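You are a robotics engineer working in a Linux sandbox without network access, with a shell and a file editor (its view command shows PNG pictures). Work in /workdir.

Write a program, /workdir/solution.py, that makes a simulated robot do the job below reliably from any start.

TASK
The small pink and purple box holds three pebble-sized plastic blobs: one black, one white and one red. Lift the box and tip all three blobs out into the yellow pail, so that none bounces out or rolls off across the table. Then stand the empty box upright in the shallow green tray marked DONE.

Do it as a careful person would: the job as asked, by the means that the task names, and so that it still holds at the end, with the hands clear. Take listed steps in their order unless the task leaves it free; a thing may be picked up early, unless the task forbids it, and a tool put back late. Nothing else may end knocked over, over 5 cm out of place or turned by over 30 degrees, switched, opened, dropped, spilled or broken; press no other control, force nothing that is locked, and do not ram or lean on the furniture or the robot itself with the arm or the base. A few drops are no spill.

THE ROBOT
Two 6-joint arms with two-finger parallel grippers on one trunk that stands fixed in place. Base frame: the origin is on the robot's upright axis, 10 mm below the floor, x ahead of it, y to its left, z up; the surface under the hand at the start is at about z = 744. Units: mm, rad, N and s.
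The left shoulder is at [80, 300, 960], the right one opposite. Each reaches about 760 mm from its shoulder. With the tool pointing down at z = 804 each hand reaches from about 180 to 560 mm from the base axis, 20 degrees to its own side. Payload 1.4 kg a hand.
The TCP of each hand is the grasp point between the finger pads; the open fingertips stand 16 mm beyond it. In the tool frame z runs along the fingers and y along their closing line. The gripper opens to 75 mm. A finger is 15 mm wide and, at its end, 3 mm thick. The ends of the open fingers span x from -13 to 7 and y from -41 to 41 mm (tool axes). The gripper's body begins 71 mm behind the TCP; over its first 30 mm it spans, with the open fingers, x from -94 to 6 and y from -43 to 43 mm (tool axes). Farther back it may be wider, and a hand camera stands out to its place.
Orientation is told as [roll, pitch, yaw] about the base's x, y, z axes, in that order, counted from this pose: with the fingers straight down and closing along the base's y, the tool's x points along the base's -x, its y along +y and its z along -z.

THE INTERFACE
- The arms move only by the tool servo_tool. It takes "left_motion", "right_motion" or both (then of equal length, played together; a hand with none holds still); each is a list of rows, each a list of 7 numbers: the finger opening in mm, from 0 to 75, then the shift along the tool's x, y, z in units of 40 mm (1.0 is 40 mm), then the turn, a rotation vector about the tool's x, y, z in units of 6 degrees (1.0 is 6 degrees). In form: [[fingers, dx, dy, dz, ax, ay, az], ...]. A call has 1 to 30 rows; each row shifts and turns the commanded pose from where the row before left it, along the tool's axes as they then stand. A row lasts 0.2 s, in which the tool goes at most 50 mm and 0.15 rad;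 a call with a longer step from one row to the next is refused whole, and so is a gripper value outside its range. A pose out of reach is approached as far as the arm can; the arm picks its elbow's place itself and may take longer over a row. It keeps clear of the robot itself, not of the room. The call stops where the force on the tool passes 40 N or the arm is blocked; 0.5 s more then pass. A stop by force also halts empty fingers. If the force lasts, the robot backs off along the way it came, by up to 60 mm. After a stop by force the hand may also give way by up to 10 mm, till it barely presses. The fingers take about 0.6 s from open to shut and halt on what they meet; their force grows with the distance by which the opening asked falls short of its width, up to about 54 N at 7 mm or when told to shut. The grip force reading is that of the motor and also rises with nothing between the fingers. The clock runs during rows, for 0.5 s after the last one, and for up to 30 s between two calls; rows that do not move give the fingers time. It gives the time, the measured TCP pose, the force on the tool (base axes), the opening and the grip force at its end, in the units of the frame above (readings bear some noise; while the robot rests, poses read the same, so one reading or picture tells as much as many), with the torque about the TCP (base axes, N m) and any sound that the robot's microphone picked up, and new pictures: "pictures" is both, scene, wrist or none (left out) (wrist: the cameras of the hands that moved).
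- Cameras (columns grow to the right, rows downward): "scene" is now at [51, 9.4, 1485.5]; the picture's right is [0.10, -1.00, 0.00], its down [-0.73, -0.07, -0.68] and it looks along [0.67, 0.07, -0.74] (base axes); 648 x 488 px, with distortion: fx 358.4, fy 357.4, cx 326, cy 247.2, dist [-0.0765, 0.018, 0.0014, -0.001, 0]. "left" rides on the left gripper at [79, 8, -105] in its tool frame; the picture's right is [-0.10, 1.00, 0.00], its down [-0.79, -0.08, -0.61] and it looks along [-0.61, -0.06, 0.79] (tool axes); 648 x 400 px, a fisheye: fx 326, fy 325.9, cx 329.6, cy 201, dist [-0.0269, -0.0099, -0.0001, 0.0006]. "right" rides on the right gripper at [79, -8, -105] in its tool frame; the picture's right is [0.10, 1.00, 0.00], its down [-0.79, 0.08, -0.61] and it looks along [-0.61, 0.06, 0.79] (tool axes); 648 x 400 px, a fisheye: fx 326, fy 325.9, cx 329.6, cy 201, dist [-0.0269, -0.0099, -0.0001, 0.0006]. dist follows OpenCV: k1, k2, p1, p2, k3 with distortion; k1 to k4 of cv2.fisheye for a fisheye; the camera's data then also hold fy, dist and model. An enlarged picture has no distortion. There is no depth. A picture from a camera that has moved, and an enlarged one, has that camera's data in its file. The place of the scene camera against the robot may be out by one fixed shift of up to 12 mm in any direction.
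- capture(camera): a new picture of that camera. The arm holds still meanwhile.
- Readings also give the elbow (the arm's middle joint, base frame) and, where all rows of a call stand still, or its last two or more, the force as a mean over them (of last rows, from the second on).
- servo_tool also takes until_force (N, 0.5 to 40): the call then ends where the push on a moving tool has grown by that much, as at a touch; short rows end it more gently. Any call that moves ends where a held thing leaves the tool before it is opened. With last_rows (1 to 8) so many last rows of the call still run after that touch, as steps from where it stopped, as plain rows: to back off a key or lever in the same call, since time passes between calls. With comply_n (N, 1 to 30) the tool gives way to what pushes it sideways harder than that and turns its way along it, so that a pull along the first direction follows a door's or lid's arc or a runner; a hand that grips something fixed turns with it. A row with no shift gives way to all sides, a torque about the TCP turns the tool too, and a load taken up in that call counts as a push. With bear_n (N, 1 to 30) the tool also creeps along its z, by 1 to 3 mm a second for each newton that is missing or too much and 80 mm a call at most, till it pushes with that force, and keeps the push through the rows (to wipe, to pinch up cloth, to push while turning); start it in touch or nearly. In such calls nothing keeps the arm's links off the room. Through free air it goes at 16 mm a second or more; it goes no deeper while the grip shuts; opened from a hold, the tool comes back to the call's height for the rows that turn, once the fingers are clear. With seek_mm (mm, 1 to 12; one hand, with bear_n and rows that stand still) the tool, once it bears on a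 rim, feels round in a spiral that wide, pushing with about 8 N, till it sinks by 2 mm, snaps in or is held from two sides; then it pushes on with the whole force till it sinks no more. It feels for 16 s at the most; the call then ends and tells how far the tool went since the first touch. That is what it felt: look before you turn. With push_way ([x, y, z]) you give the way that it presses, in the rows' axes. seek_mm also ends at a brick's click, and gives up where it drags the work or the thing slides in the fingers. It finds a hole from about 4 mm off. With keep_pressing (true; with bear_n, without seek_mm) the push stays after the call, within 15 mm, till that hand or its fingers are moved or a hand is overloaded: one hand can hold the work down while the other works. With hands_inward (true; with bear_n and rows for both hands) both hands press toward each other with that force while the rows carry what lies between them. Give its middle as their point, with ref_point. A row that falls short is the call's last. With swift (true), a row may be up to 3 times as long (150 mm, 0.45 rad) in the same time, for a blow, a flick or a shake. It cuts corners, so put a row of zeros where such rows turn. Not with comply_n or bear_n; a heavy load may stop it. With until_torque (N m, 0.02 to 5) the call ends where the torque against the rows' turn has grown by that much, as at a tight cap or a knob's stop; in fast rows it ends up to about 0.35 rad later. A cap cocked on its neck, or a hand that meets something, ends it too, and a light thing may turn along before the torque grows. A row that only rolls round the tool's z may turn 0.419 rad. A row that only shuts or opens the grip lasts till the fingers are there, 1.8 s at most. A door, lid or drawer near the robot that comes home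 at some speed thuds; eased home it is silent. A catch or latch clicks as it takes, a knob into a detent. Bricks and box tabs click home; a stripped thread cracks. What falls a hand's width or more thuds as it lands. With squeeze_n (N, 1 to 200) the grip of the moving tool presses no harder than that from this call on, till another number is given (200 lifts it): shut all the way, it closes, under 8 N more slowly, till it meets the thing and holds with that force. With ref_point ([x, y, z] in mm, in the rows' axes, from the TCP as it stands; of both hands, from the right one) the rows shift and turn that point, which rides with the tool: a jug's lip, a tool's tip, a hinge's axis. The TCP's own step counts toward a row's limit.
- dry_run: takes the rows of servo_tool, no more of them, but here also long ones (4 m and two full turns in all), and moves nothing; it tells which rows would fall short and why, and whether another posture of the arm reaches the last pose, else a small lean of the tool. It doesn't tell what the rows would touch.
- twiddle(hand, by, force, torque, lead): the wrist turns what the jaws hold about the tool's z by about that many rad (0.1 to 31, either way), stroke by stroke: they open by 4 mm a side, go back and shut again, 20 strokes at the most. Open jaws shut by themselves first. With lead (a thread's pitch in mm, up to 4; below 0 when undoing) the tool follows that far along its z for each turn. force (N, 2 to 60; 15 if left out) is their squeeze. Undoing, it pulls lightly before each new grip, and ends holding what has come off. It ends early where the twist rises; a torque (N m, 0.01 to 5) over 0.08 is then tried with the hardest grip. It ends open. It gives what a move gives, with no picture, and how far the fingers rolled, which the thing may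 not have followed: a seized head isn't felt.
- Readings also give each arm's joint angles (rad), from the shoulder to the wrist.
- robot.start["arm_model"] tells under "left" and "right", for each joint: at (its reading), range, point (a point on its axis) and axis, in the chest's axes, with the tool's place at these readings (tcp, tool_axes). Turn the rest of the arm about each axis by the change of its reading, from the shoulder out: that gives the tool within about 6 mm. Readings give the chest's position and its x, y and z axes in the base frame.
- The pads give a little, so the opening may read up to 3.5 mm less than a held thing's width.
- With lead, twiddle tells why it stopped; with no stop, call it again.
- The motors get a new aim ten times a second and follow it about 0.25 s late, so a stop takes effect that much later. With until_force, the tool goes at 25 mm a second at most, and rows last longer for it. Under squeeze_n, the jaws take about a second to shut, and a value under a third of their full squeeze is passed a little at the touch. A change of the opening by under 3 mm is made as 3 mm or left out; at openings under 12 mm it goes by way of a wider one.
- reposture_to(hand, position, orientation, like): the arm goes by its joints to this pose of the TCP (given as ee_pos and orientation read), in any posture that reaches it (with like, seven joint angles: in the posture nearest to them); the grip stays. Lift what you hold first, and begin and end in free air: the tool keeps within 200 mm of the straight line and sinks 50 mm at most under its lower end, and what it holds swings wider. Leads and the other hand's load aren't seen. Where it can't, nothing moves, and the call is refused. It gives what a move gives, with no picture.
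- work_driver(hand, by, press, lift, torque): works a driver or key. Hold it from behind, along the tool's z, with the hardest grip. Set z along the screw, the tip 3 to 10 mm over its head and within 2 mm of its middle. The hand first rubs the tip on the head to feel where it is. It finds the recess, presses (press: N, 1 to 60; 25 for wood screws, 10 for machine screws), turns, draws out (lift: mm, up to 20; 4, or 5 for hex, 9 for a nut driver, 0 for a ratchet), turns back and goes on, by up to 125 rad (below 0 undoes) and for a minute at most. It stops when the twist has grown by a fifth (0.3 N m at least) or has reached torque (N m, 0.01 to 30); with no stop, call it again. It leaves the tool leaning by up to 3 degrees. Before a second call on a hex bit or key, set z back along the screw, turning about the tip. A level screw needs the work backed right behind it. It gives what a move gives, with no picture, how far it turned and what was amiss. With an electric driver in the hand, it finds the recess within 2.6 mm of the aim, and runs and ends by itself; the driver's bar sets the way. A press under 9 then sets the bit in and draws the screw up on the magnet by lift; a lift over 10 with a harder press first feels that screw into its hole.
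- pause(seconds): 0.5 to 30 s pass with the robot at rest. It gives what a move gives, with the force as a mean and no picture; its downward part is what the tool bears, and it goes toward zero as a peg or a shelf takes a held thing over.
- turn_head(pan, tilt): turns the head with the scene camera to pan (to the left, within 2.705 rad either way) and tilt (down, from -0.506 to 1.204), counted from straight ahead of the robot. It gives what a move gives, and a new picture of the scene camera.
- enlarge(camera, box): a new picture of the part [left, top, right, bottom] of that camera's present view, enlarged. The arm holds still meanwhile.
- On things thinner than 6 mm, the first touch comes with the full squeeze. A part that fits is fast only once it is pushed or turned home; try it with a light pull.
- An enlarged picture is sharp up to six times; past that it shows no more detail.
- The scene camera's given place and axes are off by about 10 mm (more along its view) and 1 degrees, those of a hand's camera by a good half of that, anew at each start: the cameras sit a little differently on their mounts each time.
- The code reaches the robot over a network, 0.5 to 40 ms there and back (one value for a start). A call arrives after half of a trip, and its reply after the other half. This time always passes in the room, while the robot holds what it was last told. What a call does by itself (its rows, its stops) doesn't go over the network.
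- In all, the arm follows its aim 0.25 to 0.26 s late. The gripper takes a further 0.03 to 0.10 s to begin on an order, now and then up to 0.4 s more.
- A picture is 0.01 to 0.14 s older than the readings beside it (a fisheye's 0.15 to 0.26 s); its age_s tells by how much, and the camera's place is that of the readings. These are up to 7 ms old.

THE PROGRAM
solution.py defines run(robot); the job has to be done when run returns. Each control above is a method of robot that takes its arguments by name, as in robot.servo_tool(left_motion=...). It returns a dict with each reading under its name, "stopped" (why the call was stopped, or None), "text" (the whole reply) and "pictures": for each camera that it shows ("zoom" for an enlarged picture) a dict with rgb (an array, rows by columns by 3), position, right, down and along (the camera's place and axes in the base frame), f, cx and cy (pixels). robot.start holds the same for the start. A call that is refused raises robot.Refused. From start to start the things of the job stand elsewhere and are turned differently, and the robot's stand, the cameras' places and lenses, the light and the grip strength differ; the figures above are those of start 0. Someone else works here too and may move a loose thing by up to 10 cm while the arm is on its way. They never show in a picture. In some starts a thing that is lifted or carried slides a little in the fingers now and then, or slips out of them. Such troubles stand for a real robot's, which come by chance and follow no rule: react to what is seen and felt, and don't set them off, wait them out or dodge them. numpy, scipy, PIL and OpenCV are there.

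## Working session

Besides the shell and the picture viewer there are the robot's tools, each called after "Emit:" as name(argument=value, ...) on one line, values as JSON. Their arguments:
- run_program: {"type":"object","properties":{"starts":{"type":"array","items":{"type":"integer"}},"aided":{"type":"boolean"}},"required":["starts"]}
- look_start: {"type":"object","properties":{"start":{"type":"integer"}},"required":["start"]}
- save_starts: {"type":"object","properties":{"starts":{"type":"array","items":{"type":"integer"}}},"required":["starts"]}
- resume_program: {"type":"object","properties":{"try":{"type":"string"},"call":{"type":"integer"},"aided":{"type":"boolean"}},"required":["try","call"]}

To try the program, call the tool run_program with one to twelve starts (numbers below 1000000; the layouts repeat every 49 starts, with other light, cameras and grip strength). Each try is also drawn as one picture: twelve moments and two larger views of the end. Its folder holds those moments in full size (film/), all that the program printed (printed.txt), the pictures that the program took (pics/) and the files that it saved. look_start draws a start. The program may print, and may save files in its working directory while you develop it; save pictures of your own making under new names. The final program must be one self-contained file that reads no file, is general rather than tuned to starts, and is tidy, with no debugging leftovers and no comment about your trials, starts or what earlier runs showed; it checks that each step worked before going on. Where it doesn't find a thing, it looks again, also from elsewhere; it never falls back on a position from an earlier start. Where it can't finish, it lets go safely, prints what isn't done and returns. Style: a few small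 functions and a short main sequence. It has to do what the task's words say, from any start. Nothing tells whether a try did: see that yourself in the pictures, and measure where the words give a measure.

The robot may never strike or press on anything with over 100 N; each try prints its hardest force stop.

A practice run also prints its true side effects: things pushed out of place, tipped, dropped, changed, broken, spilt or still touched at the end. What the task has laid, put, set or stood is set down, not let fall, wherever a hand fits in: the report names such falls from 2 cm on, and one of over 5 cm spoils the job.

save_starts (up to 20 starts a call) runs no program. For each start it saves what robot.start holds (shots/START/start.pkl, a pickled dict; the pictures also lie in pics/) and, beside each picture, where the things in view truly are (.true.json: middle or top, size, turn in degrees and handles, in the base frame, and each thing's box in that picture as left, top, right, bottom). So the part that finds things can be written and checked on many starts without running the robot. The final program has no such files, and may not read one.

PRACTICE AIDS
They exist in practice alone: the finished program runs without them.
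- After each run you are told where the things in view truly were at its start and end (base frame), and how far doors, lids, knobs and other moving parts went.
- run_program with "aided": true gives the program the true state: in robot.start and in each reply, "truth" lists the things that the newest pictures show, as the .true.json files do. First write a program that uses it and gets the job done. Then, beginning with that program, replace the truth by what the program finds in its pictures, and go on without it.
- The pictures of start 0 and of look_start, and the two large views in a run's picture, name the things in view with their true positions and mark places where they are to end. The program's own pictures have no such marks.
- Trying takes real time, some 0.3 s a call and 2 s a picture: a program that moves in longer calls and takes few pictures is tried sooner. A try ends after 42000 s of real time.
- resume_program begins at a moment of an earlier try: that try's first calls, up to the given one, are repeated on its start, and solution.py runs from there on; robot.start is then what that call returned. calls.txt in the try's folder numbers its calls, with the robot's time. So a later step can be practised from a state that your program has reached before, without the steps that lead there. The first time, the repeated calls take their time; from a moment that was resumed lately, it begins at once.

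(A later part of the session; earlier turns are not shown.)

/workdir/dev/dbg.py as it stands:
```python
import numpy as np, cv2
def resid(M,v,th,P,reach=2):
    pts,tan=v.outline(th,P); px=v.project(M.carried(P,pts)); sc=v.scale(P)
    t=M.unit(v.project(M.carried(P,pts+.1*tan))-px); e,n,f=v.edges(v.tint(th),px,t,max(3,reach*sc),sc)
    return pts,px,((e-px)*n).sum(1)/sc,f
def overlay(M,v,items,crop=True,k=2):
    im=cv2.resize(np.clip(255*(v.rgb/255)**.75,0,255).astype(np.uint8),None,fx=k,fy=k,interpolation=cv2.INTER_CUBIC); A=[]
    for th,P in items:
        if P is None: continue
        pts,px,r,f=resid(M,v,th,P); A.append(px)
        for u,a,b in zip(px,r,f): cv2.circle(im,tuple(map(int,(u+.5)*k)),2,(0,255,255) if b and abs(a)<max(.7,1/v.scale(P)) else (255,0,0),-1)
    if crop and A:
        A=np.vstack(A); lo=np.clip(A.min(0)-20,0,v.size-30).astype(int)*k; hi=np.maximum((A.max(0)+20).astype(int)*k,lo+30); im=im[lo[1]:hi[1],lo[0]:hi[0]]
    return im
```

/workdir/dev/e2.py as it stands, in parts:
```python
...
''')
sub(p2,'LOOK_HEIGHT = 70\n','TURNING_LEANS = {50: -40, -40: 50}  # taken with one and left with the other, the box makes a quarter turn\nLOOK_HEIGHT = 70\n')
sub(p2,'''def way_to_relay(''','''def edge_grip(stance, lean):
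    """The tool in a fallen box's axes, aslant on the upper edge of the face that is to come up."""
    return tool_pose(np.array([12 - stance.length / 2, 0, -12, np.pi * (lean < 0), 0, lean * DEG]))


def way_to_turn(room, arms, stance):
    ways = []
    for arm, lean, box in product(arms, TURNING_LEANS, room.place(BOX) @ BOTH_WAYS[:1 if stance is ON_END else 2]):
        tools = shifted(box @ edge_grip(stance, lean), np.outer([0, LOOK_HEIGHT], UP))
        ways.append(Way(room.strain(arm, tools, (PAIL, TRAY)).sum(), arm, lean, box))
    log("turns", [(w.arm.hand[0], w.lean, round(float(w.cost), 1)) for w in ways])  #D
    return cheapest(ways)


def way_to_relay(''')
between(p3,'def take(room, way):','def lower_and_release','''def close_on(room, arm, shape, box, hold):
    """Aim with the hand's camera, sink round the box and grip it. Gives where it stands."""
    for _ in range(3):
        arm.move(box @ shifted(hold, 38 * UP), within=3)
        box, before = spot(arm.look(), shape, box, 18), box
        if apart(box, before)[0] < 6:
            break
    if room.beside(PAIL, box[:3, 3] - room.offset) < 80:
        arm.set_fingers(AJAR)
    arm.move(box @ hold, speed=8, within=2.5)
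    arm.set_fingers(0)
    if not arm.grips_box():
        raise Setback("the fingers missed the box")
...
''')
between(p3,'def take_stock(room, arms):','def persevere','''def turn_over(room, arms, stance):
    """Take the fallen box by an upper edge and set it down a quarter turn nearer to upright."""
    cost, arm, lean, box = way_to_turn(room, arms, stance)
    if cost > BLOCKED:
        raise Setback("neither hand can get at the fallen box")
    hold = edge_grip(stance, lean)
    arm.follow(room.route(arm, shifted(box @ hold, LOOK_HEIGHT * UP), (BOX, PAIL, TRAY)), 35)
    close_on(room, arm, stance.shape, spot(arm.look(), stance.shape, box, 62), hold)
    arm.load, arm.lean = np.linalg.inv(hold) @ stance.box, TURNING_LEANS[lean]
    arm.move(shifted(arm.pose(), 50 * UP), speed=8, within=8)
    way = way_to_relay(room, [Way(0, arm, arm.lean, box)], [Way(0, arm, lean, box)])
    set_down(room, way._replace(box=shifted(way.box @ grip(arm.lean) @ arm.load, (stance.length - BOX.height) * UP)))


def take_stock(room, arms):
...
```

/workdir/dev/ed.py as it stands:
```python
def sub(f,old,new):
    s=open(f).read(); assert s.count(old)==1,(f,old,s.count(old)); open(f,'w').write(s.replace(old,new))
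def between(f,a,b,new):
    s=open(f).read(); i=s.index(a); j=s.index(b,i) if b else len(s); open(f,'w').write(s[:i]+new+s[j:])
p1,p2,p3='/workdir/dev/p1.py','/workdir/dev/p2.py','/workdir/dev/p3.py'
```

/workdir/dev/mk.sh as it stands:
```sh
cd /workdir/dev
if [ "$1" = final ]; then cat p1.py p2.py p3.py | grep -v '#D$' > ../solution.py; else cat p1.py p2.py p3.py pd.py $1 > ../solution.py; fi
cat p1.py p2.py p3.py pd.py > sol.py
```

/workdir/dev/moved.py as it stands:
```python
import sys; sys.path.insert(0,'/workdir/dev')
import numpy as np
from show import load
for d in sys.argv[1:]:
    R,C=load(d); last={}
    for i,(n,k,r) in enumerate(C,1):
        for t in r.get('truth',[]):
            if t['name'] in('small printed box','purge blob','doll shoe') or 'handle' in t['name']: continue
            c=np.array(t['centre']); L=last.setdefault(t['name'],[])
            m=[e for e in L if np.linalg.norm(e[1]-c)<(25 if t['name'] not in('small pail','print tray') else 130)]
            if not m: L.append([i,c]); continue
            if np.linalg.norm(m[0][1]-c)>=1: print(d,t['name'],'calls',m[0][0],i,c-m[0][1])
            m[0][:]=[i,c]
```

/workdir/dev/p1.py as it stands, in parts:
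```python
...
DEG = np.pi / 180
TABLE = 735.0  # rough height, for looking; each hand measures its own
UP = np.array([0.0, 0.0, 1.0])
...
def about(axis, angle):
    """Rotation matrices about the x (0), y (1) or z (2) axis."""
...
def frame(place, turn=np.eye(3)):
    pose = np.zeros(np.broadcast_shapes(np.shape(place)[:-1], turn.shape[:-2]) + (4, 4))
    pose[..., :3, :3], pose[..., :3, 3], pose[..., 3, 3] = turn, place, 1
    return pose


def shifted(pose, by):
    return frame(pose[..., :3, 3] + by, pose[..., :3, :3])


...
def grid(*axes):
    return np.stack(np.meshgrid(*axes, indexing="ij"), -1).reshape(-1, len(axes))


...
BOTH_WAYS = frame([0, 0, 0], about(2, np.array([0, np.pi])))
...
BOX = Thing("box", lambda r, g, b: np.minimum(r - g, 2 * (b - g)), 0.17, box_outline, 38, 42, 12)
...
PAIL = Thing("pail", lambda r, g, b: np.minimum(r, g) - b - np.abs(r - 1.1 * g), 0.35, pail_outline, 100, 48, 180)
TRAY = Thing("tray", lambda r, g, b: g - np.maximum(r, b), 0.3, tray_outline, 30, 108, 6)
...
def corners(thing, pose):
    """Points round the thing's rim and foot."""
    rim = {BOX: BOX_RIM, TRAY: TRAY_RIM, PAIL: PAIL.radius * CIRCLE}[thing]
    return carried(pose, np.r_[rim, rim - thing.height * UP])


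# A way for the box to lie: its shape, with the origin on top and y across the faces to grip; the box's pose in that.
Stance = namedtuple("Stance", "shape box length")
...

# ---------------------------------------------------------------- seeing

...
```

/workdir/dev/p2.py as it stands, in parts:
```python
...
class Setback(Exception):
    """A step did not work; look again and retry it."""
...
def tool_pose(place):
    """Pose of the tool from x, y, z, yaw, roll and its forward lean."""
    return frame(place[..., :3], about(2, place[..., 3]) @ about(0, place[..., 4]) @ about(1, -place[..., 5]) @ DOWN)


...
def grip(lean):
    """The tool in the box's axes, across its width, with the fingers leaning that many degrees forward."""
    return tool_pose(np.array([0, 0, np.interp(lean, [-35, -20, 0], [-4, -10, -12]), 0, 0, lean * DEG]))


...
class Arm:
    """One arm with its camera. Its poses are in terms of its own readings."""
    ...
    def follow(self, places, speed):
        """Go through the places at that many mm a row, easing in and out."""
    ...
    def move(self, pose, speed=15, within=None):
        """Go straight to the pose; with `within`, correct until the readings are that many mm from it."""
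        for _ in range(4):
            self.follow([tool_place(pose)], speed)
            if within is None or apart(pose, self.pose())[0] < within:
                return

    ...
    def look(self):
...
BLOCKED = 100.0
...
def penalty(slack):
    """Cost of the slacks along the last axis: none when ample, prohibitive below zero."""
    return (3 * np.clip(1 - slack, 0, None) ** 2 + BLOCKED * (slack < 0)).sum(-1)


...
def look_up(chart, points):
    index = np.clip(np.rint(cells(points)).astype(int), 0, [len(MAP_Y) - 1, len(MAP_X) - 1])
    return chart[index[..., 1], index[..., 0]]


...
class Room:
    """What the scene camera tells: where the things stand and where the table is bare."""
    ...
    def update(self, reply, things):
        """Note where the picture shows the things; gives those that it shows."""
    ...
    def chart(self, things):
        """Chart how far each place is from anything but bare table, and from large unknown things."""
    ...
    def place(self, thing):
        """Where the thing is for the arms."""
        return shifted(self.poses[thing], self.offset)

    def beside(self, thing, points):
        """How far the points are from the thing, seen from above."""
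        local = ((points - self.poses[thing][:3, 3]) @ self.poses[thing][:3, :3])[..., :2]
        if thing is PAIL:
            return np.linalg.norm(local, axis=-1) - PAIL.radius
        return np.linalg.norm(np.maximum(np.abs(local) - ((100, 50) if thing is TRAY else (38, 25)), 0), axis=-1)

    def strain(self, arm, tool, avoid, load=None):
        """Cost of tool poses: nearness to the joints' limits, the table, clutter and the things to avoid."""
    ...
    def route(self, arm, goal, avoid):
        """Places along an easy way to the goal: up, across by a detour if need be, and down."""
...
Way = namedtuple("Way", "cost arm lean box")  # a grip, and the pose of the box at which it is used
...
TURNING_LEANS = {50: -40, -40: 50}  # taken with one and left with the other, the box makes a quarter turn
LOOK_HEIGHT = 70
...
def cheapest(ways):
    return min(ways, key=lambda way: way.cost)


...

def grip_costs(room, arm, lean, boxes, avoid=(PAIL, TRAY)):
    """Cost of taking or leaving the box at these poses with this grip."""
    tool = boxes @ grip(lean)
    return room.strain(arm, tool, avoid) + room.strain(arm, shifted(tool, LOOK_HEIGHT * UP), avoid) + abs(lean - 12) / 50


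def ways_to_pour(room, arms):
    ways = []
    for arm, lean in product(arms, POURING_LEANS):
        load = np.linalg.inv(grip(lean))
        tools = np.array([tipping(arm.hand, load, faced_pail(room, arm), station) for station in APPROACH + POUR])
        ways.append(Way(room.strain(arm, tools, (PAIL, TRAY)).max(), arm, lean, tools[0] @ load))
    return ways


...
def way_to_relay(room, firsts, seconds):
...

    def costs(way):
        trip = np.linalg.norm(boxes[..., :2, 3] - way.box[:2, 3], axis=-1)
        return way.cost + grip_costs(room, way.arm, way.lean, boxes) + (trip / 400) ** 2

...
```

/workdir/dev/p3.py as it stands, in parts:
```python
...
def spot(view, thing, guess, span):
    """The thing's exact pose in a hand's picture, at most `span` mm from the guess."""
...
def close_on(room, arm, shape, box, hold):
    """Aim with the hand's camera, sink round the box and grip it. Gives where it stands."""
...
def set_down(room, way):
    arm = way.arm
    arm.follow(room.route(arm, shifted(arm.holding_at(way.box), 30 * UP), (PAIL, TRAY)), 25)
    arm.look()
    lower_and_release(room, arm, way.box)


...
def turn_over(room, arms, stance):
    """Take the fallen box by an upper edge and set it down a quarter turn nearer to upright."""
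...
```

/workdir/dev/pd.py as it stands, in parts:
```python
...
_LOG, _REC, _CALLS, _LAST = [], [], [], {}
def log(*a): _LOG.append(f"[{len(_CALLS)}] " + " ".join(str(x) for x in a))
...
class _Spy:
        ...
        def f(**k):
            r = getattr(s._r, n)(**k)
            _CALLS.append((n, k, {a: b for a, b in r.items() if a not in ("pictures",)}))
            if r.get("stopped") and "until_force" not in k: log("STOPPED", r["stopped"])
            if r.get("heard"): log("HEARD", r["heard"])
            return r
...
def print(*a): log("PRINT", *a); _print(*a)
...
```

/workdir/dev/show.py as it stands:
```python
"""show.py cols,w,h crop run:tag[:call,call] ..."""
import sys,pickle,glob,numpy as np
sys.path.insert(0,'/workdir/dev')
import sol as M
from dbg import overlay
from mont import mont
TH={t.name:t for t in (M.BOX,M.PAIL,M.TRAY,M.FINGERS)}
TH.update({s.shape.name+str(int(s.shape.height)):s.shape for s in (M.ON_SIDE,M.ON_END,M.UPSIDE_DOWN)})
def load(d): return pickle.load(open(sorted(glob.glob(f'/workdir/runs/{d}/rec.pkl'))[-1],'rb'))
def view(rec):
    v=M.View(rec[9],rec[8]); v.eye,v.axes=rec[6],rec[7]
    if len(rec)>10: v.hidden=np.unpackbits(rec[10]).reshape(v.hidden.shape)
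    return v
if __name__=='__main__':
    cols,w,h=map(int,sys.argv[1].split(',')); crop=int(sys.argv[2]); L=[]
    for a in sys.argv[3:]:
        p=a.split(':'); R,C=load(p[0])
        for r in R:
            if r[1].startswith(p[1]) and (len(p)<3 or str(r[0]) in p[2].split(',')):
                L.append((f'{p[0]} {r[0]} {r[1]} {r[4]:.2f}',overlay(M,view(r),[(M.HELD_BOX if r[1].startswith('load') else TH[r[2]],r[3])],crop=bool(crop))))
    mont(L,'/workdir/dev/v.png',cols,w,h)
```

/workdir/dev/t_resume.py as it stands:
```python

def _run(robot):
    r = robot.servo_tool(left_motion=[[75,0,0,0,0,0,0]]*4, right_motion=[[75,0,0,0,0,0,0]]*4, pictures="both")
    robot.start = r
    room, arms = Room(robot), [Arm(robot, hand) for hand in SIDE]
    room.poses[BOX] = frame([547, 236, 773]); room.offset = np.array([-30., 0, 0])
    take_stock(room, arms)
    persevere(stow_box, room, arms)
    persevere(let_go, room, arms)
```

View /workdir/dev/v.png

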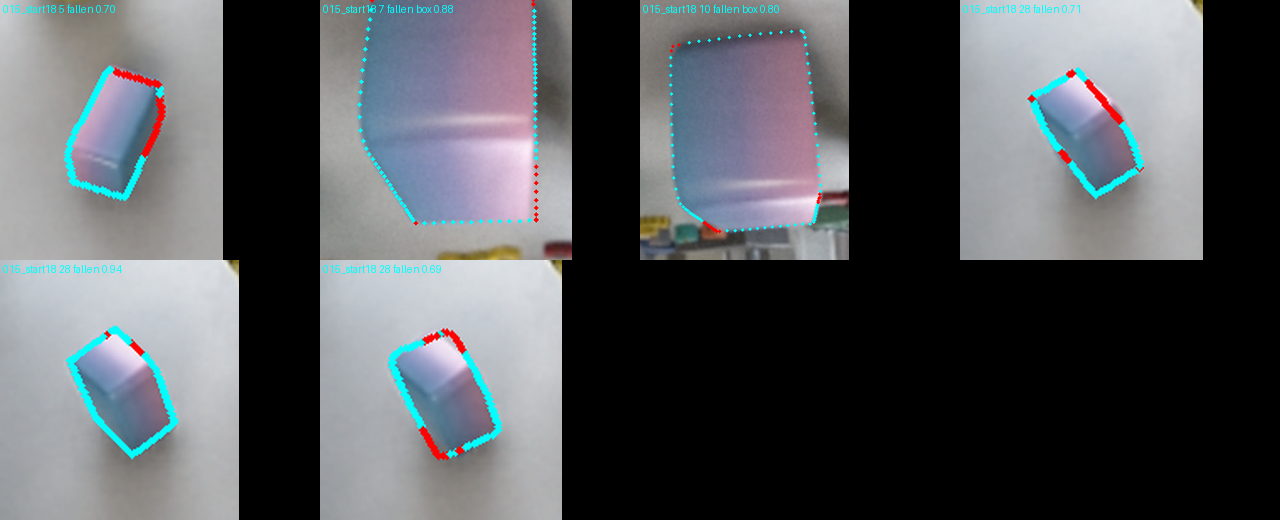

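View /workdir/runs/015_start18/film.png

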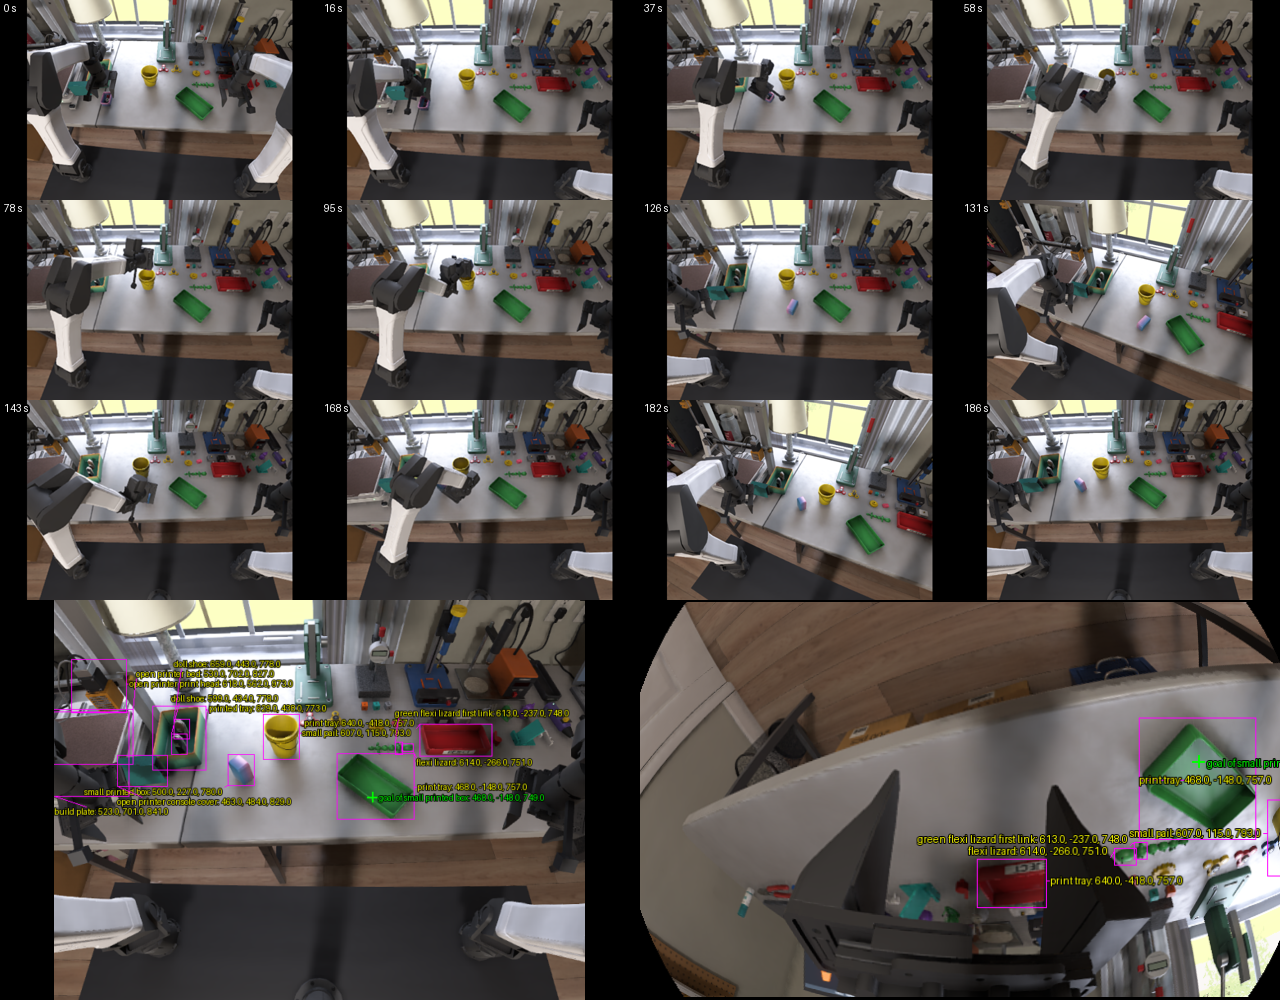

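```bash
cd /workdir/dev && cat > e3.py <<'EOF'
from ed import *
between(p1,'# A way for the box to lie','# ---------------------------------------------------------------- seeing','''# How the box rests: the shape that it shows, with y across the faces to grip; the box's pose in that shape's axes;
# its extent along their x; and the stance that a quarter turn leads to.
Stance = namedtuple("Stance", "shape box length next")


def lying(turn, next_stance):
    length, _, height = np.abs(turn @ [76, 50, 38]).round()
    box = frame(-height / 2 * UP, turn) @ frame(BOX.height / 2 * UP)
    shape = BOX._replace(name="fallen box", tint=lambda r, g, b: np.minimum(b - g + abs(r - g) / 4, 2 * b - r),
                         least_tint=0.15, outline=partial(silhouette, corners(BOX, box)), height=height)
    return Stance(shape, box, length, next_stance)


UPRIGHT = Stance(BOX, np.eye(4), 76, None)
ON_END = lying(about(1, -np.pi / 2), UPRIGHT)
ON_SIDE = lying(about(0, np.pi / 2), ON_END)
UPSIDE_DOWN = lying(about(1, np.pi), ON_END)


''')
sub(p2,'TURNING_LEANS = {50: -40, -40: 50}  # taken with one and left with the other, the box makes a quarter turn\n','''TURNING_LEANS = (50, -40)  # taken with one and left with the other, a fallen box makes a quarter turn
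SHIFTING_LEANS = (15, -5)
''')
between(p2,'def grip_costs(','def ways_to_pour','''def reach_costs(room, arm, tools, avoid=(PAIL, TRAY)):
    """Cost of coming down to these tool poses."""
    return room.strain(arm, tools, avoid) + room.strain(arm, shifted(tools, LOOK_HEIGHT * UP), avoid)


def grip_costs(room, arm, lean, boxes, avoid=(PAIL, TRAY)):
    """Cost of taking or leaving the box at these poses with this grip."""
    return reach_costs(room, arm, boxes @ grip(lean), avoid) + abs(lean - 12) / 50


''')
between(p2,'def edge_grip(','    def costs(way):','''def bare_places(room, height):
    """Level poses, turned every way, at that height over the bare table; and a cost where they are cramped."""
    spots = grid(np.arange(260, 640, 15), np.arange(-330, 400, 15), [TABLE + height])
    space = np.min([look_up(room.bare, spots), room.beside(PAIL, spots), room.beside(TRAY, spots)], 0) - BOX.radius - 12
    if space.max() <= 0:
        raise Setback("no bare place on the table to change the grip")
    poses = frame(spots[space > 0, None] + room.offset, about(2, np.arange(0, 360, 15) * DEG))
    return poses, penalty(space[space > 0, None, None] / 40)


def way_to_relay(room, firsts, seconds):
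    """The first grip and bare place where the box is best left for one of the second grips."""
    boxes, cramped = bare_places(room, BOX.height)

''')
s=open(p2).read()+'''

def edge_grip(stance, lean):
    """The tool in a fallen box's axes, at the upper edge of the face that is to come up."""
    return tool_pose(np.array([12 - stance.length / 2, 0, -12, np.pi * (lean < 0), 0, lean * DEG]))


def way_to_raise(room, arms, stance):
    """The best grip on the fallen box: one that can turn it, or else one that can take it to a better place."""
    ways, boxes = [], room.place(BOX) @ BOTH_WAYS[:1 if stance is ON_END else 2]
    for arm, lean, box in product(arms, TURNING_LEANS + SHIFTING_LEANS, boxes):
        cost = reach_costs(room, arm, box @ edge_grip(stance, lean)) + 6 * (lean in SHIFTING_LEANS)
        ways.append(Way(cost, arm, lean, box))
    log("turns", [(w.arm.hand[0], w.lean, round(float(w.cost), 1)) for w in ways if w.cost < 100])  #D
    return cheapest(ways)


def way_to_leave(room, arm, stance):
    """Where the box is best left in that stance, for its next turn."""
    places, cramped = bare_places(room, stance.shape.height)
    boxes = places @ stance.box @ BOTH_WAYS[:, None, None]
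    costs = reach_costs(room, arm, arm.holding_at(boxes)) + cramped
    costs += np.min([reach_costs(room, arm, places @ edge_grip(stance, lean)) for lean in TURNING_LEANS], axis=0)
    costs += np.linalg.norm((boxes - arm.pose())[..., :2, 3] / 400, axis=-1) ** 2
    log("leave", costs.min())  #D
    return Way(costs.min(), arm, arm.lean, boxes.reshape(-1, 4, 4)[costs.argmin()])
'''
open(p2,'w').write(s)
between(p3,'def turn_over(','def take_stock','''def turn_over(room, arms, stance):
    """Take the fallen box by an upper edge and set it down a quarter turn nearer to upright."""
    cost, arm, lean, box = way_to_raise(room, arms, stance)
    if cost > BLOCKED:
        raise Setback("neither hand can get at the fallen box")
    hold = edge_grip(stance, lean)
    arm.follow(room.route(arm, shifted(box @ hold, LOOK_HEIGHT * UP), (BOX, PAIL, TRAY)), 35)
    close_on(room, arm, stance.shape, spot(arm.look(), stance.shape, box, 62), hold)
    arm.load, arm.lean = np.linalg.inv(hold) @ stance.box, lean
    arm.move(shifted(arm.pose(), 50 * UP), speed=8, within=8)
    set_down(room, way_to_leave(room, arm, stance.next if lean in TURNING_LEANS else stance))


''')
EOF
python e3.py && sh mk.sh t_resume.py && cat > plan5.py <<'EOF'
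"""feasibility of righting from random stances"""
import sys,time; sys.path.insert(0,'/workdir/dev')
import numpy as np, sol as M
from show import load, view
class A:
    def __init__(s,h): s.hand=h; s.load=None; s.lean=0
    def pose(s): return s.aim
    holding_at=M.Arm.holding_at
rng=np.random.default_rng(1)
for run in sys.argv[1:]:
    R,C=load(run); r=[r for r in R if r[1]=='scene'][0]
    room=M.Room(None); room.update({'pictures':{'scene':r[9]}},(M.BOX,M.PAIL,M.TRAY)); room.chart((M.BOX,M.PAIL,M.TRAY)); arms=[A('left'),A('right')]
    for k in range(8):
        st=(M.ON_SIDE,M.ON_END,M.UPSIDE_DOWN)[k%3]
        while 1:
            p=np.array([rng.uniform(400,600),rng.uniform(-200,330),M.TABLE+st.shape.height])
            if room.beside(M.PAIL,p)>40 and room.beside(M.TRAY,p)>40 and M.look_up(room.bare,p)>10: break
        room.poses[M.BOX]=M.frame(p,M.about(2,rng.uniform(0,6.28))); out=[p.round()]
        for _ in range(5):
            if st is M.UPRIGHT: break
            c,arm,lean,box=M.way_to_raise(room,arms,st); out.append(f'{int(st.shape.height)}:{arm.hand[0]}{lean} {c:.1f}')
            if c>100: out.append('FAIL'); break
            hold=M.edge_grip(st,lean); arm.aim=M.shifted(box@hold,50*M.UP); arm.load=np.linalg.inv(hold)@st.box
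            st=st.next if lean in M.TURNING_LEANS else st
            w=M.way_to_leave(room,arm,st); M._LOG.clear()
            try: room.route(arm,M.shifted(arm.holding_at(w.box),30*M.UP),(M.PAIL,M.TRAY))
            except M.Setback: out.append('NOROUTE')
            out.append(f'-> {w.cost:.1f} rt {M._LOG[-1].split()[-1]} |')
            P=[w.box@f@np.linalg.inv(st.box) for f in M.BOTH_WAYS]; room.poses[M.BOX]=max(P,key=lambda P:P[2,2]); arm.load=None
        print(run,*out)
EOF
python plan5.py 014_start18 014_start24 014_start40
```

```text
014_start18 [502. 304. 785.] 50:l50 0.0 -> 0.0 rt 0.0 | 76:l50 0.0 -> 0.4 rt 0.0 |
014_start18 [590. -35. 811.] 76:r-5 452.1 FAIL
014_start18 [566.  17. 773.] 38:l50 0.5 -> 0.1 rt 0.0 | 76:l-40 0.0 -> 0.0 rt 0.0 |
014_start18 [406. 199. 785.] 50:r50 0.0 -> 0.3 rt 0.0 | 76:l50 0.0 -> 0.4 rt 0.0 |
014_start18 [466. 218. 811.] 76:l-5 6.0 -> 0.0 rt 0.0 | 76:l50 0.0 -> 0.4 rt 0.0 |
014_start18 [452. 198. 773.] 38:l50 0.0 -> 0.0 rt 0.0 | 76:l-40 0.0 -> 0.0 rt 0.0 |
014_start18 [497. 320. 785.] 50:l50 0.0 -> 0.0 rt 0.0 | 76:l50 0.0 -> 0.4 rt 0.0 |
014_start18 [545.  87. 811.] 76:r-40 216.4 FAIL
014_start24 [408.  80. 785.] 50:l50 0.0 -> 0.0 rt 0.0 | 76:l50 0.0 -> 0.4 rt 0.0 |
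014_start24 [412. 140. 811.] 76:l50 0.0 -> 0.5 rt 0.0 |
014_start24 [519. -62. 773.] 38:l50 0.7 -> 0.6 rt 0.0 | 76:l-40 0.0 -> 0.0 rt 0.0 |
014_start24 [502.  71. 785.] 50:l50 0.6 -> 0.0 rt 0.0 | 76:l50 0.0 -> 0.4 rt 0.0 |
014_start24 [430. 234. 811.] 76:l-40 0.4 -> 0.0 rt 0.0 |
014_start24 [416. 253. 773.] 38:l50 0.0 -> 0.3 rt 0.0 | 76:l-40 0.1 -> 0.0 rt 0.0 |
014_start24 [575.  50. 785.] 50:l50 89.5 -> 0.0 rt 0.7 | 76:l50 0.0 -> 0.4 rt 0.0 |
014_start24 [401. 142. 811.] 76:l50 0.0 -> 0.5 rt 0.0 |Traceback (most recent call last):
  File "/workdir/dev/plan5.py", line 12, in <module>
    room=M.Room(None); room.update({'pictures':{'scene':r[9]}},(M.BOX,M.PAIL,M.TRAY)); room.chart((M.BOX,M.PAIL,M.TRAY)); arms=[A('left'),A('right')]
                                                                                       ~~~~~~~~~~^^^^^^^^^^^^^^^^^^^^^^^
  File "/workdir/dev/sol.py", line 648, in chart
    beside = np.concatenate([look_up(labels, self.poses[thing][:3, 3] + ring) for thing in things])
                                             ~~~~~~~~~~^^^^^^^
KeyError: Thing(name='tray', tint=<function <lambda> at 0x7fa3d8c5efc0>, least_tint=0.3, outline=<function tray_outline at 0x7fa3d8c5e7a0>, height=30, radius=108, yaw_step=6)
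```

Emit:
resume_program(try="014_start18", call=68, aided=true)

```text
start 18: the program ran to its end; ended at 258 s after 60 calls; force stops 0; side effects: none; picture: runs/016_start18/film.png
truly, at the start (base frame, mm): small printed box middle [450.0, 345.0, 761.0], turned 2.0 degrees; small pail middle [607.0, 114.0, 793.0], turned -22.0 degrees; purge blob middle [450.0, 345.0, 753.0], turned -88.0 degrees; purge blob middle [473.0, 346.0, 753.0], turned -88.0 degrees; purge blob middle [429.0, 344.0, 753.0], turned -88.0 degrees; print tray middle [468.0, -148.0, 757.0], turned 49.0 degrees; open printer console cover middle [463.0, 484.0, 829.0], turned to -0.0 degrees (shut 0.0, open 150.0); flexi lizard middle [614.0, -266.0, 751.0], turned -88.0 degrees; green flexi lizard first link middle [613.0, -237.0, 748.0], turned to 0.0 degrees (shut 0.0, open 28.0); doll shoe middle [599.0, 434.0, 778.0], turned -88.0 degrees; green flexi lizard second link middle [612.0, -216.0, 748.0], turned to -0.0 degrees (shut 0.0, open 28.0); green flexi lizard third link middle [611.0, -195.0, 747.0], turned to -0.0 degrees (shut 0.0, open 28.0); green flexi lizard fourth link middle [610.0, -174.0, 747.0], turned to 0.0 degrees (shut 0.0, open 28.0); green flexi lizard fifth link middle [610.0, -153.0, 746.0], turned to -0.0 degrees (shut 0.0, open 28.0); printed tray middle [629.0, 438.0, 773.0], turned -82.0 degrees; print tray middle [640.0, -418.0, 757.0], turned -88.0 degrees
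truly, at the end (base frame, mm): small printed box middle [426.0, 153.0, 761.0], turned 69.0 degrees; small pail middle [610.0, 120.0, 793.0], turned -25.0 degrees; print tray middle [468.0, -148.0, 757.0], turned 49.0 degrees; small pail wire handle middle [599.0, 96.0, 799.0], turned to -0.0 degrees (shut 0.0, open 138.0); blue fidget spinner ball bearing middle [719.0, 125.0, 754.0], slid to 0.0 (shut 0.0, open 7.0); fidget spinner middle [725.0, 126.0, 747.0], turned -88.0 degrees; red fidget spinner ball bearing middle [722.0, 41.0, 754.0], slid to 0.0 (shut 0.0, open 7.0); fidget spinner middle [728.0, 41.0, 747.0], turned -88.0 degrees; printed tray middle [629.0, 438.0, 773.0], turned -82.0 degrees; green flexi lizard fifth link middle [610.0, -153.0, 746.0], turned to -0.0 degrees (shut 0.0, open 28.0); yellow fidget spinner ball bearing middle [725.0, -44.0, 754.0], slid to 0.0 (shut 0.0, open 7.0); fidget spinner middle [732.0, -44.0, 747.0], turned -88.0 degrees; green flexi lizard fourth link middle [610.0, -174.0, 747.0], turned to 0.0 degrees (shut 0.0, open 28.0); green flexi lizard third link middle [611.0, -195.0, 747.0], turned to -0.0 degrees (shut 0.0, open 28.0); print tray middle [640.0, -418.0, 757.0], turned -88.0 degrees; flexi lizard middle [614.0, -266.0, 751.0], turned -88.0 degrees
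truly, parts that move: open printer console cover turns from 0 (shut) to 150 (open) degrees: -0 at the start, -0 to -0 on the way, -0 at the end; green flexi lizard first link turns from 0 (shut) to 28 (open) degrees: 0 at the start, 0 to 0 on the way, 0 at the end; green flexi lizard second link turns from 0 (shut) to 28 (open) degrees: -0 at the start, -0 to -0 on the way, -0 at the end; green flexi lizard third link turns from 0 (shut) to 28 (open) degrees: -0 at the start, -0 to -0 on the way, -0 at the end; green flexi lizard fourth link turns from 0 (shut) to 28 (open) degrees: 0 at the start, 0 to 0 on the way, 0 at the end; green flexi lizard fifth link turns from 0 (shut) to 28 (open) degrees: -0 at the start, -0 to -0 on the way, -0 at the end; open printer print head slides from 0 (shut) to 150 (open) mm: 148 at the start, 148 to 148 on the way, 148 at the end; open printer bed slides from 0 (shut) to 160 (open) mm: -0 at the start, -0 to -0 on the way, -0 at the end
, 3], Rotation.from_matrix(steps[:, :3, :3]).as_rotvec()])
    ~~~~~~~~~^^^^^^^^^^^^^^^^^^^^^^^^^^^^^^^^^^^^^^^^^^^^^^^^^^^^^^^^^^^^^^^^^^^^^^^^^^^^
  File "solution.py", line 476, in send
    raise Setback("the box slipped out of the fingers")
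<run_path>.Setback: the box slipped out of the fingers
```

```bash
cd /workdir && cut -c1-150 runs/016_start18/log.txt | grep -v -E 'mount|scene' | head -60
```

```text
[5] fallen fallen box [479.6  73.8 782.1] fit=0.71 
[5] fade 50.0 0.5003074
[5] turns [('l', 50, 0.0), ('l', 15, 6.0), ('r', 50, 0.0), ('r', -40, 0.0), ('r', -5, 7.3)]
[5] route left 0.0 0.0 0.0 0.5 0.7 0.0
[7] fallen box fallen box [444.2  69.1 784.7] fit=0.93 d=[-3.5 -4.4 -0.3] r=[ 2.2 -2.2 -3.3]
[10] fallen box fallen box [445.3  65.9 786.3] fit=0.83 d=[ 1.  -3.2  1.7] r=[ 0.3  0.2 -0.1]
[13] leave 0.10255612929411122
[13] route left 0.0 0.0 0.0 0.5 0.2 0.0
[15] load0 box [455.1 196.5 807.7] fit=0.00 d=[0. 0. 0.] r=[0. 0. 0.]
[15] load1 box [471.5 189.8 799.1] fit=0.34 d=[16.4 -6.6 -8.6] r=[-2.3 -9.7  0.1]
[18] touch [0.8 1.6 6.5] [-3.1, 2.8, 0.0]
[26] fallen fallen box [515.1 220.2 786.3] fit=0.52 
[26] fade 50.0 0.10312462
[26] fallen fallen box [516.1 209.1 808.1] fit=0.96 
[26] fade 76.0 0.4754906
[26] turns [('l', -5, 11.5)]
[26] route left 0.0 0.0 0.0 0.5 0.2 3.8
[28] fallen box fallen box [466.9 200.6 817. ] fit=0.83 d=[-17.1  -7.6   6. ] r=[ 1.4  0.4 -4.3]
[30] fallen box fallen box [472.4 198.8 812.4] fit=0.78 d=[ 5.5 -1.8 -4.6] r=[-2.   2.4 -0.4]
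[32] fallen box fallen box [472.8 201.1 812.1] fit=0.85 d=[ 0.4  2.3 -0.3] r=[-0.5  0.4  0.9]
[35] leave 0.05535846201326824
[35] route left -60.0 0.0 0.0 0.5 0.7 2.7
[37] load0 box [445.4 110.4 804.8] fit=0.04 d=[ 0. -0. -0.] r=[ 0. -0.  0.]
[37] load1 box [443.9 116.6 795.8] fit=0.21 d=[-1.5  6.2 -9. ] r=[-9.3  2.9 -0.5]
[40] touch [-0.3 -0.3 -0.3] [-3.6, 1.6, -0.5]
[48] fallen fallen box [501.5 103.1 771.4] fit=0.56 
[48] fade 50.0 0.43296385
[48] fallen fallen box [482.4  95.7 811.8] fit=0.76 
[48] fade 76.0 0.5800244
[48] turns [('l', 50, 0.0), ('l', -40, 0.0), ('l', 15, 6.0), ('l', -5, 6.0)]
[48] route left 0.0 0.0 0.0 0.5 0.7 0.0
[50] fallen box fallen box [448.2  81.7 816.1] fit=0.81 d=[ -4.7 -14.1   5.1] r=[ 2.  -2.4 -4.9]
[52] fallen box fallen box [447.1  81.3 816.9] fit=0.92 d=[-1.1 -0.5  0.8] r=[ 0.1 -0.7 -0.9]
[59] leave 0.543970890129017
[59] route left 0.0 0.0 0.0 0.5 0.7 0.0
[60] STOPPED stopped in row 17 (left hand): the held thing left the tool; the commanded pose is now the measured one
[60] Traceback (most recent call last):
  File "solution.py", line 1098, in run
    try: _run(_Spy(robot))
         ~~~~^^^^^^^^^^^^^
  File "solution.py", line 1107, in _run
    take_stock(room, arms)
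    ~~~~~~~~~~^^^^^^^^^^^^
  File "solution.py", line 1036, in take_stock
    turn_over(room, arms, stance)
    ~~~~~~~~~^^^^^^^^^^^^^^^^^^^^
  File "solution.py", line 1021, in turn_over
    set_down(room, way_to_leave(room, arm, stance.next if lean in TURNING_LEANS else stance))
    ~~~~~~~~^^^^^^^^^^^^^^^^^^^^^^^^^^^^^^^^^^^^^^^^^^^^^^^^^^^^^^^^^^^^^^^^^^^^^^^^^^^^^^^^^
  File "solution.py", line 923, in set_down
    arm.follow(room.route(arm, shifted(arm.holding_at(way.box), 30 * UP), (PAIL, TRAY)), 25)
    ~~~~~~~~~~^^^^^^^^^^^^^^^^^^^^^^^^^^^^^^^^^^^^^^^^^^^^^^^^^^^^^^^^^^^^^^^^^^^^^^^^^^^^^^
  File "solution.py", line 495, in follow
    self.send(np.c_[steps[:, :3, 3], Rotation.from_matrix(steps[:, :3, :3]).as_rotvec()])
    ~~~~~~~~~^^^^^^^^^^^^^^^^^^^^^^^^^^^^^^^^^^^^^^^^^^^^^^^^^^^^^^^^^^^^^^^^^^^^^^^^^^^^
  File "solution.py", line 476, in send
    raise Setback("the box slipped out of the fingers")
<run_path>.Setback: the box slipped out of the fingers
```

```bash
cd /workdir/dev && cat calls.py; python calls.py 016_start18 50 60 | cut -c1-220
```

```text
import pickle,sys,numpy as np,glob
np.set_printoptions(precision=1,suppress=True,linewidth=200)
d=sys.argv[1]; lo=int(sys.argv[2]) if len(sys.argv)>2 else 0; hi=int(sys.argv[3]) if len(sys.argv)>3 else 999
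R,C=pickle.load(open(glob.glob(f'/workdir/runs/{d}/rec.pkl')[0],'rb'))
for i,(n,k,r) in enumerate(C,1):
    if not lo<=i<=hi: continue
    h='left' if 'left_motion' in k else 'right' if 'right_motion' in k else None
    if not h: print(i,n); continue
    m=np.array(k[h+'_motion'])
    tb=[t for t in r.get('truth',[]) if t['name']=='small printed box']
    print(i,h[0],len(m),'f',int(m[0,0]),np.array(r[h+'_ee_pos']),np.degrees(r[h+'_orientation']),'F',np.array(r[h+'_force']),'o',r[h+'_opening'],r[h+'_grasp_force'],(r['stopped'] or '')[11:17],r.get('heard') or '',tb[0]['centre'] if tb else '')
50 l 1 f 75 [454.2 106.1 872.4] [  0.8 -49.6 -98.4] F [-5.8  1.   0.3] o 74.8 0.0   [443.0, 90.0, 780.0]
51 l 5 f 75 [450.2  86.1 842.5] [   4.   -48.3 -106.3] F [0.9 1.5 1.2] o 74.8 0.1   [443.0, 90.0, 780.0]
52 l 1 f 75 [450.2  86.2 842.5] [   4.   -48.3 -106.3] F [0.2 0.5 1.4] o 74.8 0.1   [443.0, 90.0, 780.0]
53 l 7 f 75 [447.7  88.6 803. ] [   3.4  -47.4 -106.6] F [-1.8  0.8  1. ] o 74.8 0.1   [443.0, 90.0, 780.0]
54 l 4 f 75 [449.9  88.  810.2] [   2.8  -47.4 -106.3] F [-3.5  0.9 -0.9] o 74.8 0.1   [443.0, 90.0, 780.0]
55 l 3 f 75 [452.3  87.2 809.9] [   3.9  -47.  -107.2] F [ 1.5  0.8 -0.1] o 74.8 0.0   [443.0, 90.0, 780.0]
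56 l 3 f 75 [450.4  88.  805.1] [   4.1  -47.  -107.4] F [ 1.  -1.2 -0.7] o 74.8 0.1   [443.0, 90.0, 780.0]
57 l 5 f 0 [448.4  87.6 803.8] [   3.9  -47.  -107.4] F [-0.8  0.  -0.2] o 49.5 21.6   [444.0, 90.0, 781.0]
58 l 9 f 0 [443.6  88.5 842.6] [   2.1  -47.1 -106. ] F [ 0.1  0.3 -3. ] o 49.5 21.9   [438.0, 91.0, 819.0]
59 l 4 f 0 [446.5  88.1 852.2] [   3.5  -47.  -107.2] F [ 0.5  0.8 -1.6] o 49.5 21.5   [442.0, 90.0, 829.0]
60 l 22 f 0 [411.3 158.1 809.5] [   1.6   23.4 -124.6] F [-0.4  1.1  1.5] o 10.7 0.1 row 17  [426.0, 153.0, 761.0]
```

View /workdir/runs/016_start18/film.png

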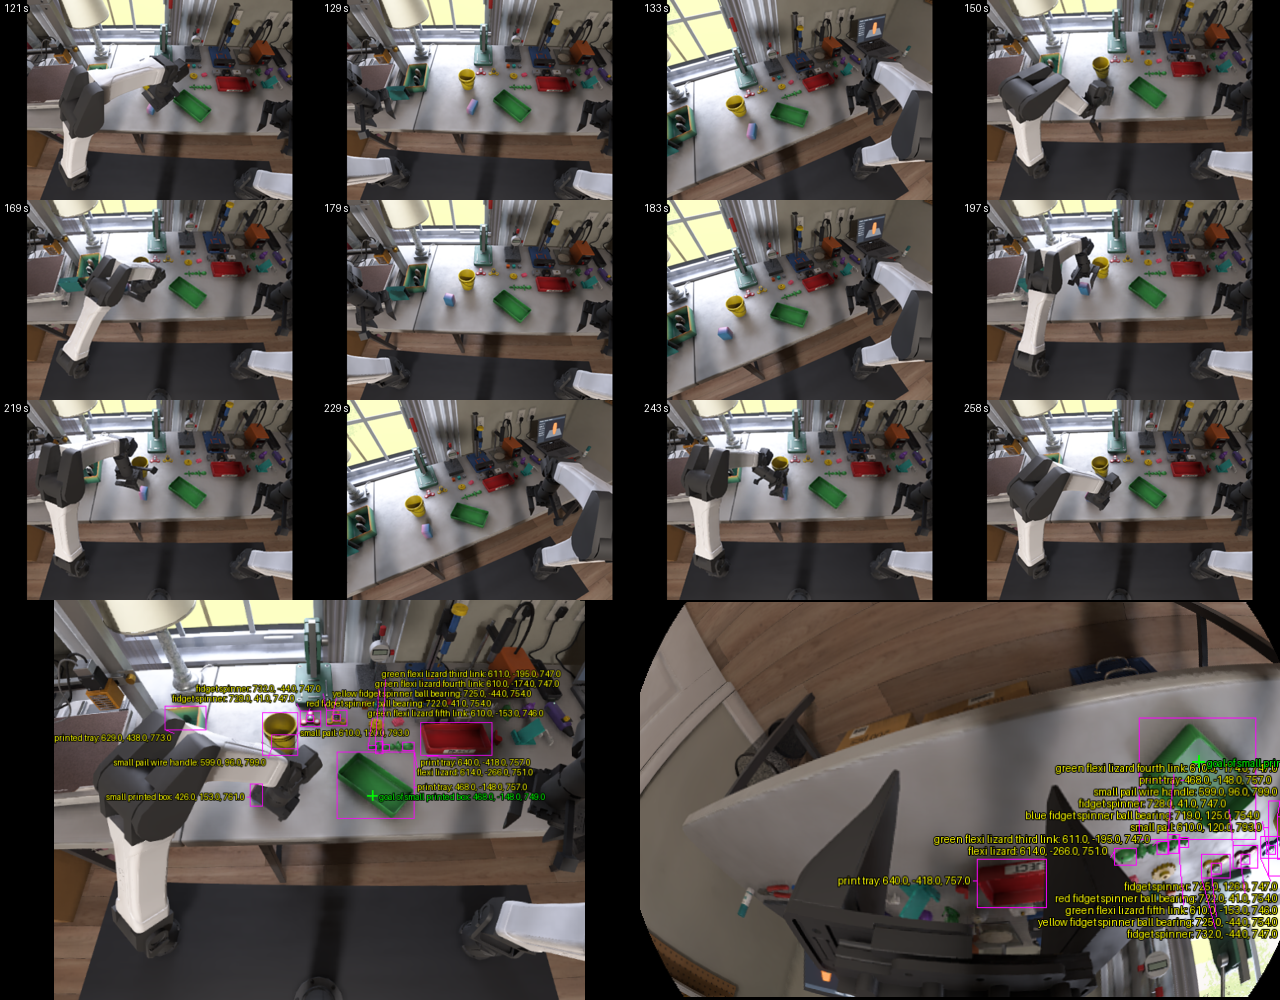

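```bash
cd /workdir/dev && python moved.py 016_start18 | cut -c1-200; python calls.py 016_start18 14 42 | cut -c1-150
```

```text
016_start18 small pail calls 33 34 [3. 5. 0.]
14 l 30 f 0 [469.7 179.7 834.3] [   1.8   39.  -103.6] F [-0.7  0.4  1.6] o 37.0 22.2   [470.0, 193.0, 812.0]
15 l 1 f 0 [469.7 179.7 834.4] [   1.8   38.9 -103.6] F [0.4 0.1 0. ] o 37.0 21.1   [470.0, 193.0, 812.0]
16 l 7 f 0 [466.  181.9 814.1] [   0.6   39.6 -104.5] F [0.9 0.3 1.6] o 37.0 21.0   [467.0, 196.0, 792.0]
17 l 18 f 0 [467.5 183.7 804.7] [   1.    41.2 -104.8] F [-1.1  0.5  4. ] o 37.0 22.0   [468.0, 198.0, 784.0]
18 l 4 f 0 [467.4 184.  805.5] [   0.6   41.2 -105.1] F [-3.1  2.8  0. ] o 37.0 21.8   [468.0, 198.0, 784.0]
19 l 5 f 64 [467.3 183.6 805.4] [   0.6   41.2 -105.1] F [-1.8  1.1  0.2] o 64.0 0.1   [471.0, 200.0, 780.0]
20 l 9 f 64 [466.7 184.7 869.8] [  -1.5   41.4 -106.5] F [-0.1 -0.8 -2. ] o 64.0 0.0   [471.0, 200.0, 780.0]
21 l 5 f 75 [467.2 184.7 870.8] [  -1.4   41.4 -106.4] F [ 0.  -0.4 -2.2] o 75.0 0.1   [471.0, 200.0, 780.0]
22 l 23 f 75 [251.3 399.5 939.9] [-0.6 -5.5 25.5] F [2.2 1.2 1.2] o 75.0 0.2   [471.0, 200.0, 780.0]
23 turn_head
24 turn_head
25 turn_head
26 turn_head
27 l 12 f 75 [492.5 209.  870.9] [ -0.6   4.2 -11. ] F [-14.7   2.6  -1.3] o 75.0 0.1   [471.0, 200.0, 780.0]
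28 l 1 f 75 [492.7 208.9 871.1] [ -0.6   4.1 -11. ] F [-7.5  1.3 -1. ] o 75.0 0.1   [471.0, 200.0, 780.0]
29 l 4 f 75 [473.6 198.8 840.4] [  0.9   6.9 -15.2] F [ 3.3 -1.1 -0.3] o 75.0 0.0   [471.0, 200.0, 780.0]
30 l 1 f 75 [473.4 198.8 840.4] [  0.9   6.9 -15.2] F [ 3.5 -0.9 -0.7] o 75.0 0.1   [471.0, 200.0, 780.0]
31 l 3 f 75 [479.9 196.  836.7] [ -0.6   6.4 -16.9] F [-14.5   3.1  -0.6] o 75.0 0.0   [471.0, 200.0, 780.0]
32 l 1 f 75 [479.8 195.8 836.2] [ -0.6   6.4 -16.9] F [-6.7  1.7 -0.5] o 75.0 0.0   [471.0, 200.0, 780.0]
33 l 7 f 75 [478.6 197.  800.8] [ -1.5   7.2 -16.4] F [-6.1  1.3  2. ] o 75.0 0.0   [471.0, 200.0, 780.0]
34 l 5 f 0 [479.5 195.6 799.4] [ -2.4   7.  -16.4] F [-4.1  1.5  1.3] o 49.8 21.8   [470.0, 196.0, 781.0]
35 l 10 f 0 [479.2 196.  848.3] [ -2.6   8.3 -16.6] F [-4.2  0.5 -1.7] o 49.8 21.3   [469.0, 196.0, 829.0]
36 l 22 f 0 [442.3  99.  830.9] [-0.2  5.4 75.4] F [-4.6  2.5  0.8] o 49.8 21.2   [444.0, 92.0, 813.0]
37 l 1 f 0 [442.3  99.  830.9] [-0.2  5.4 75.4] F [-4.3  1.8  1. ] o 49.8 21.3   [444.0, 92.0, 813.0]
38 l 6 f 0 [443.7  96.9 816.9] [-0.6  5.3 75.1] F [-0.4  1.2  1. ] o 49.8 21.2   [446.0, 90.0, 799.0]
39 l 18 f 0 [444.   96.  798.3] [-0.7  5.5 75. ] F [0.  0.8 4.4] o 49.8 21.4   [446.0, 89.0, 781.0]
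40 l 4 f 0 [441.5  96.5 798.7] [ 0.   5.4 75. ] F [-3.6  1.6 -0.5] o 49.8 21.8   [443.0, 90.0, 781.0]
41 l 5 f 64 [442.1  96.6 800. ] [ 0.1  5.2 75.1] F [-3.4  2.1 -0.1] o 63.8 0.2   [443.0, 90.0, 780.0]
42 l 9 f 64 [441.4  97.2 867.3] [ 1.2  5.1 75.2] F [ 0.1  1.3 -1.8] o 63.8 0.1   [443.0, 90.0, 780.0]
```

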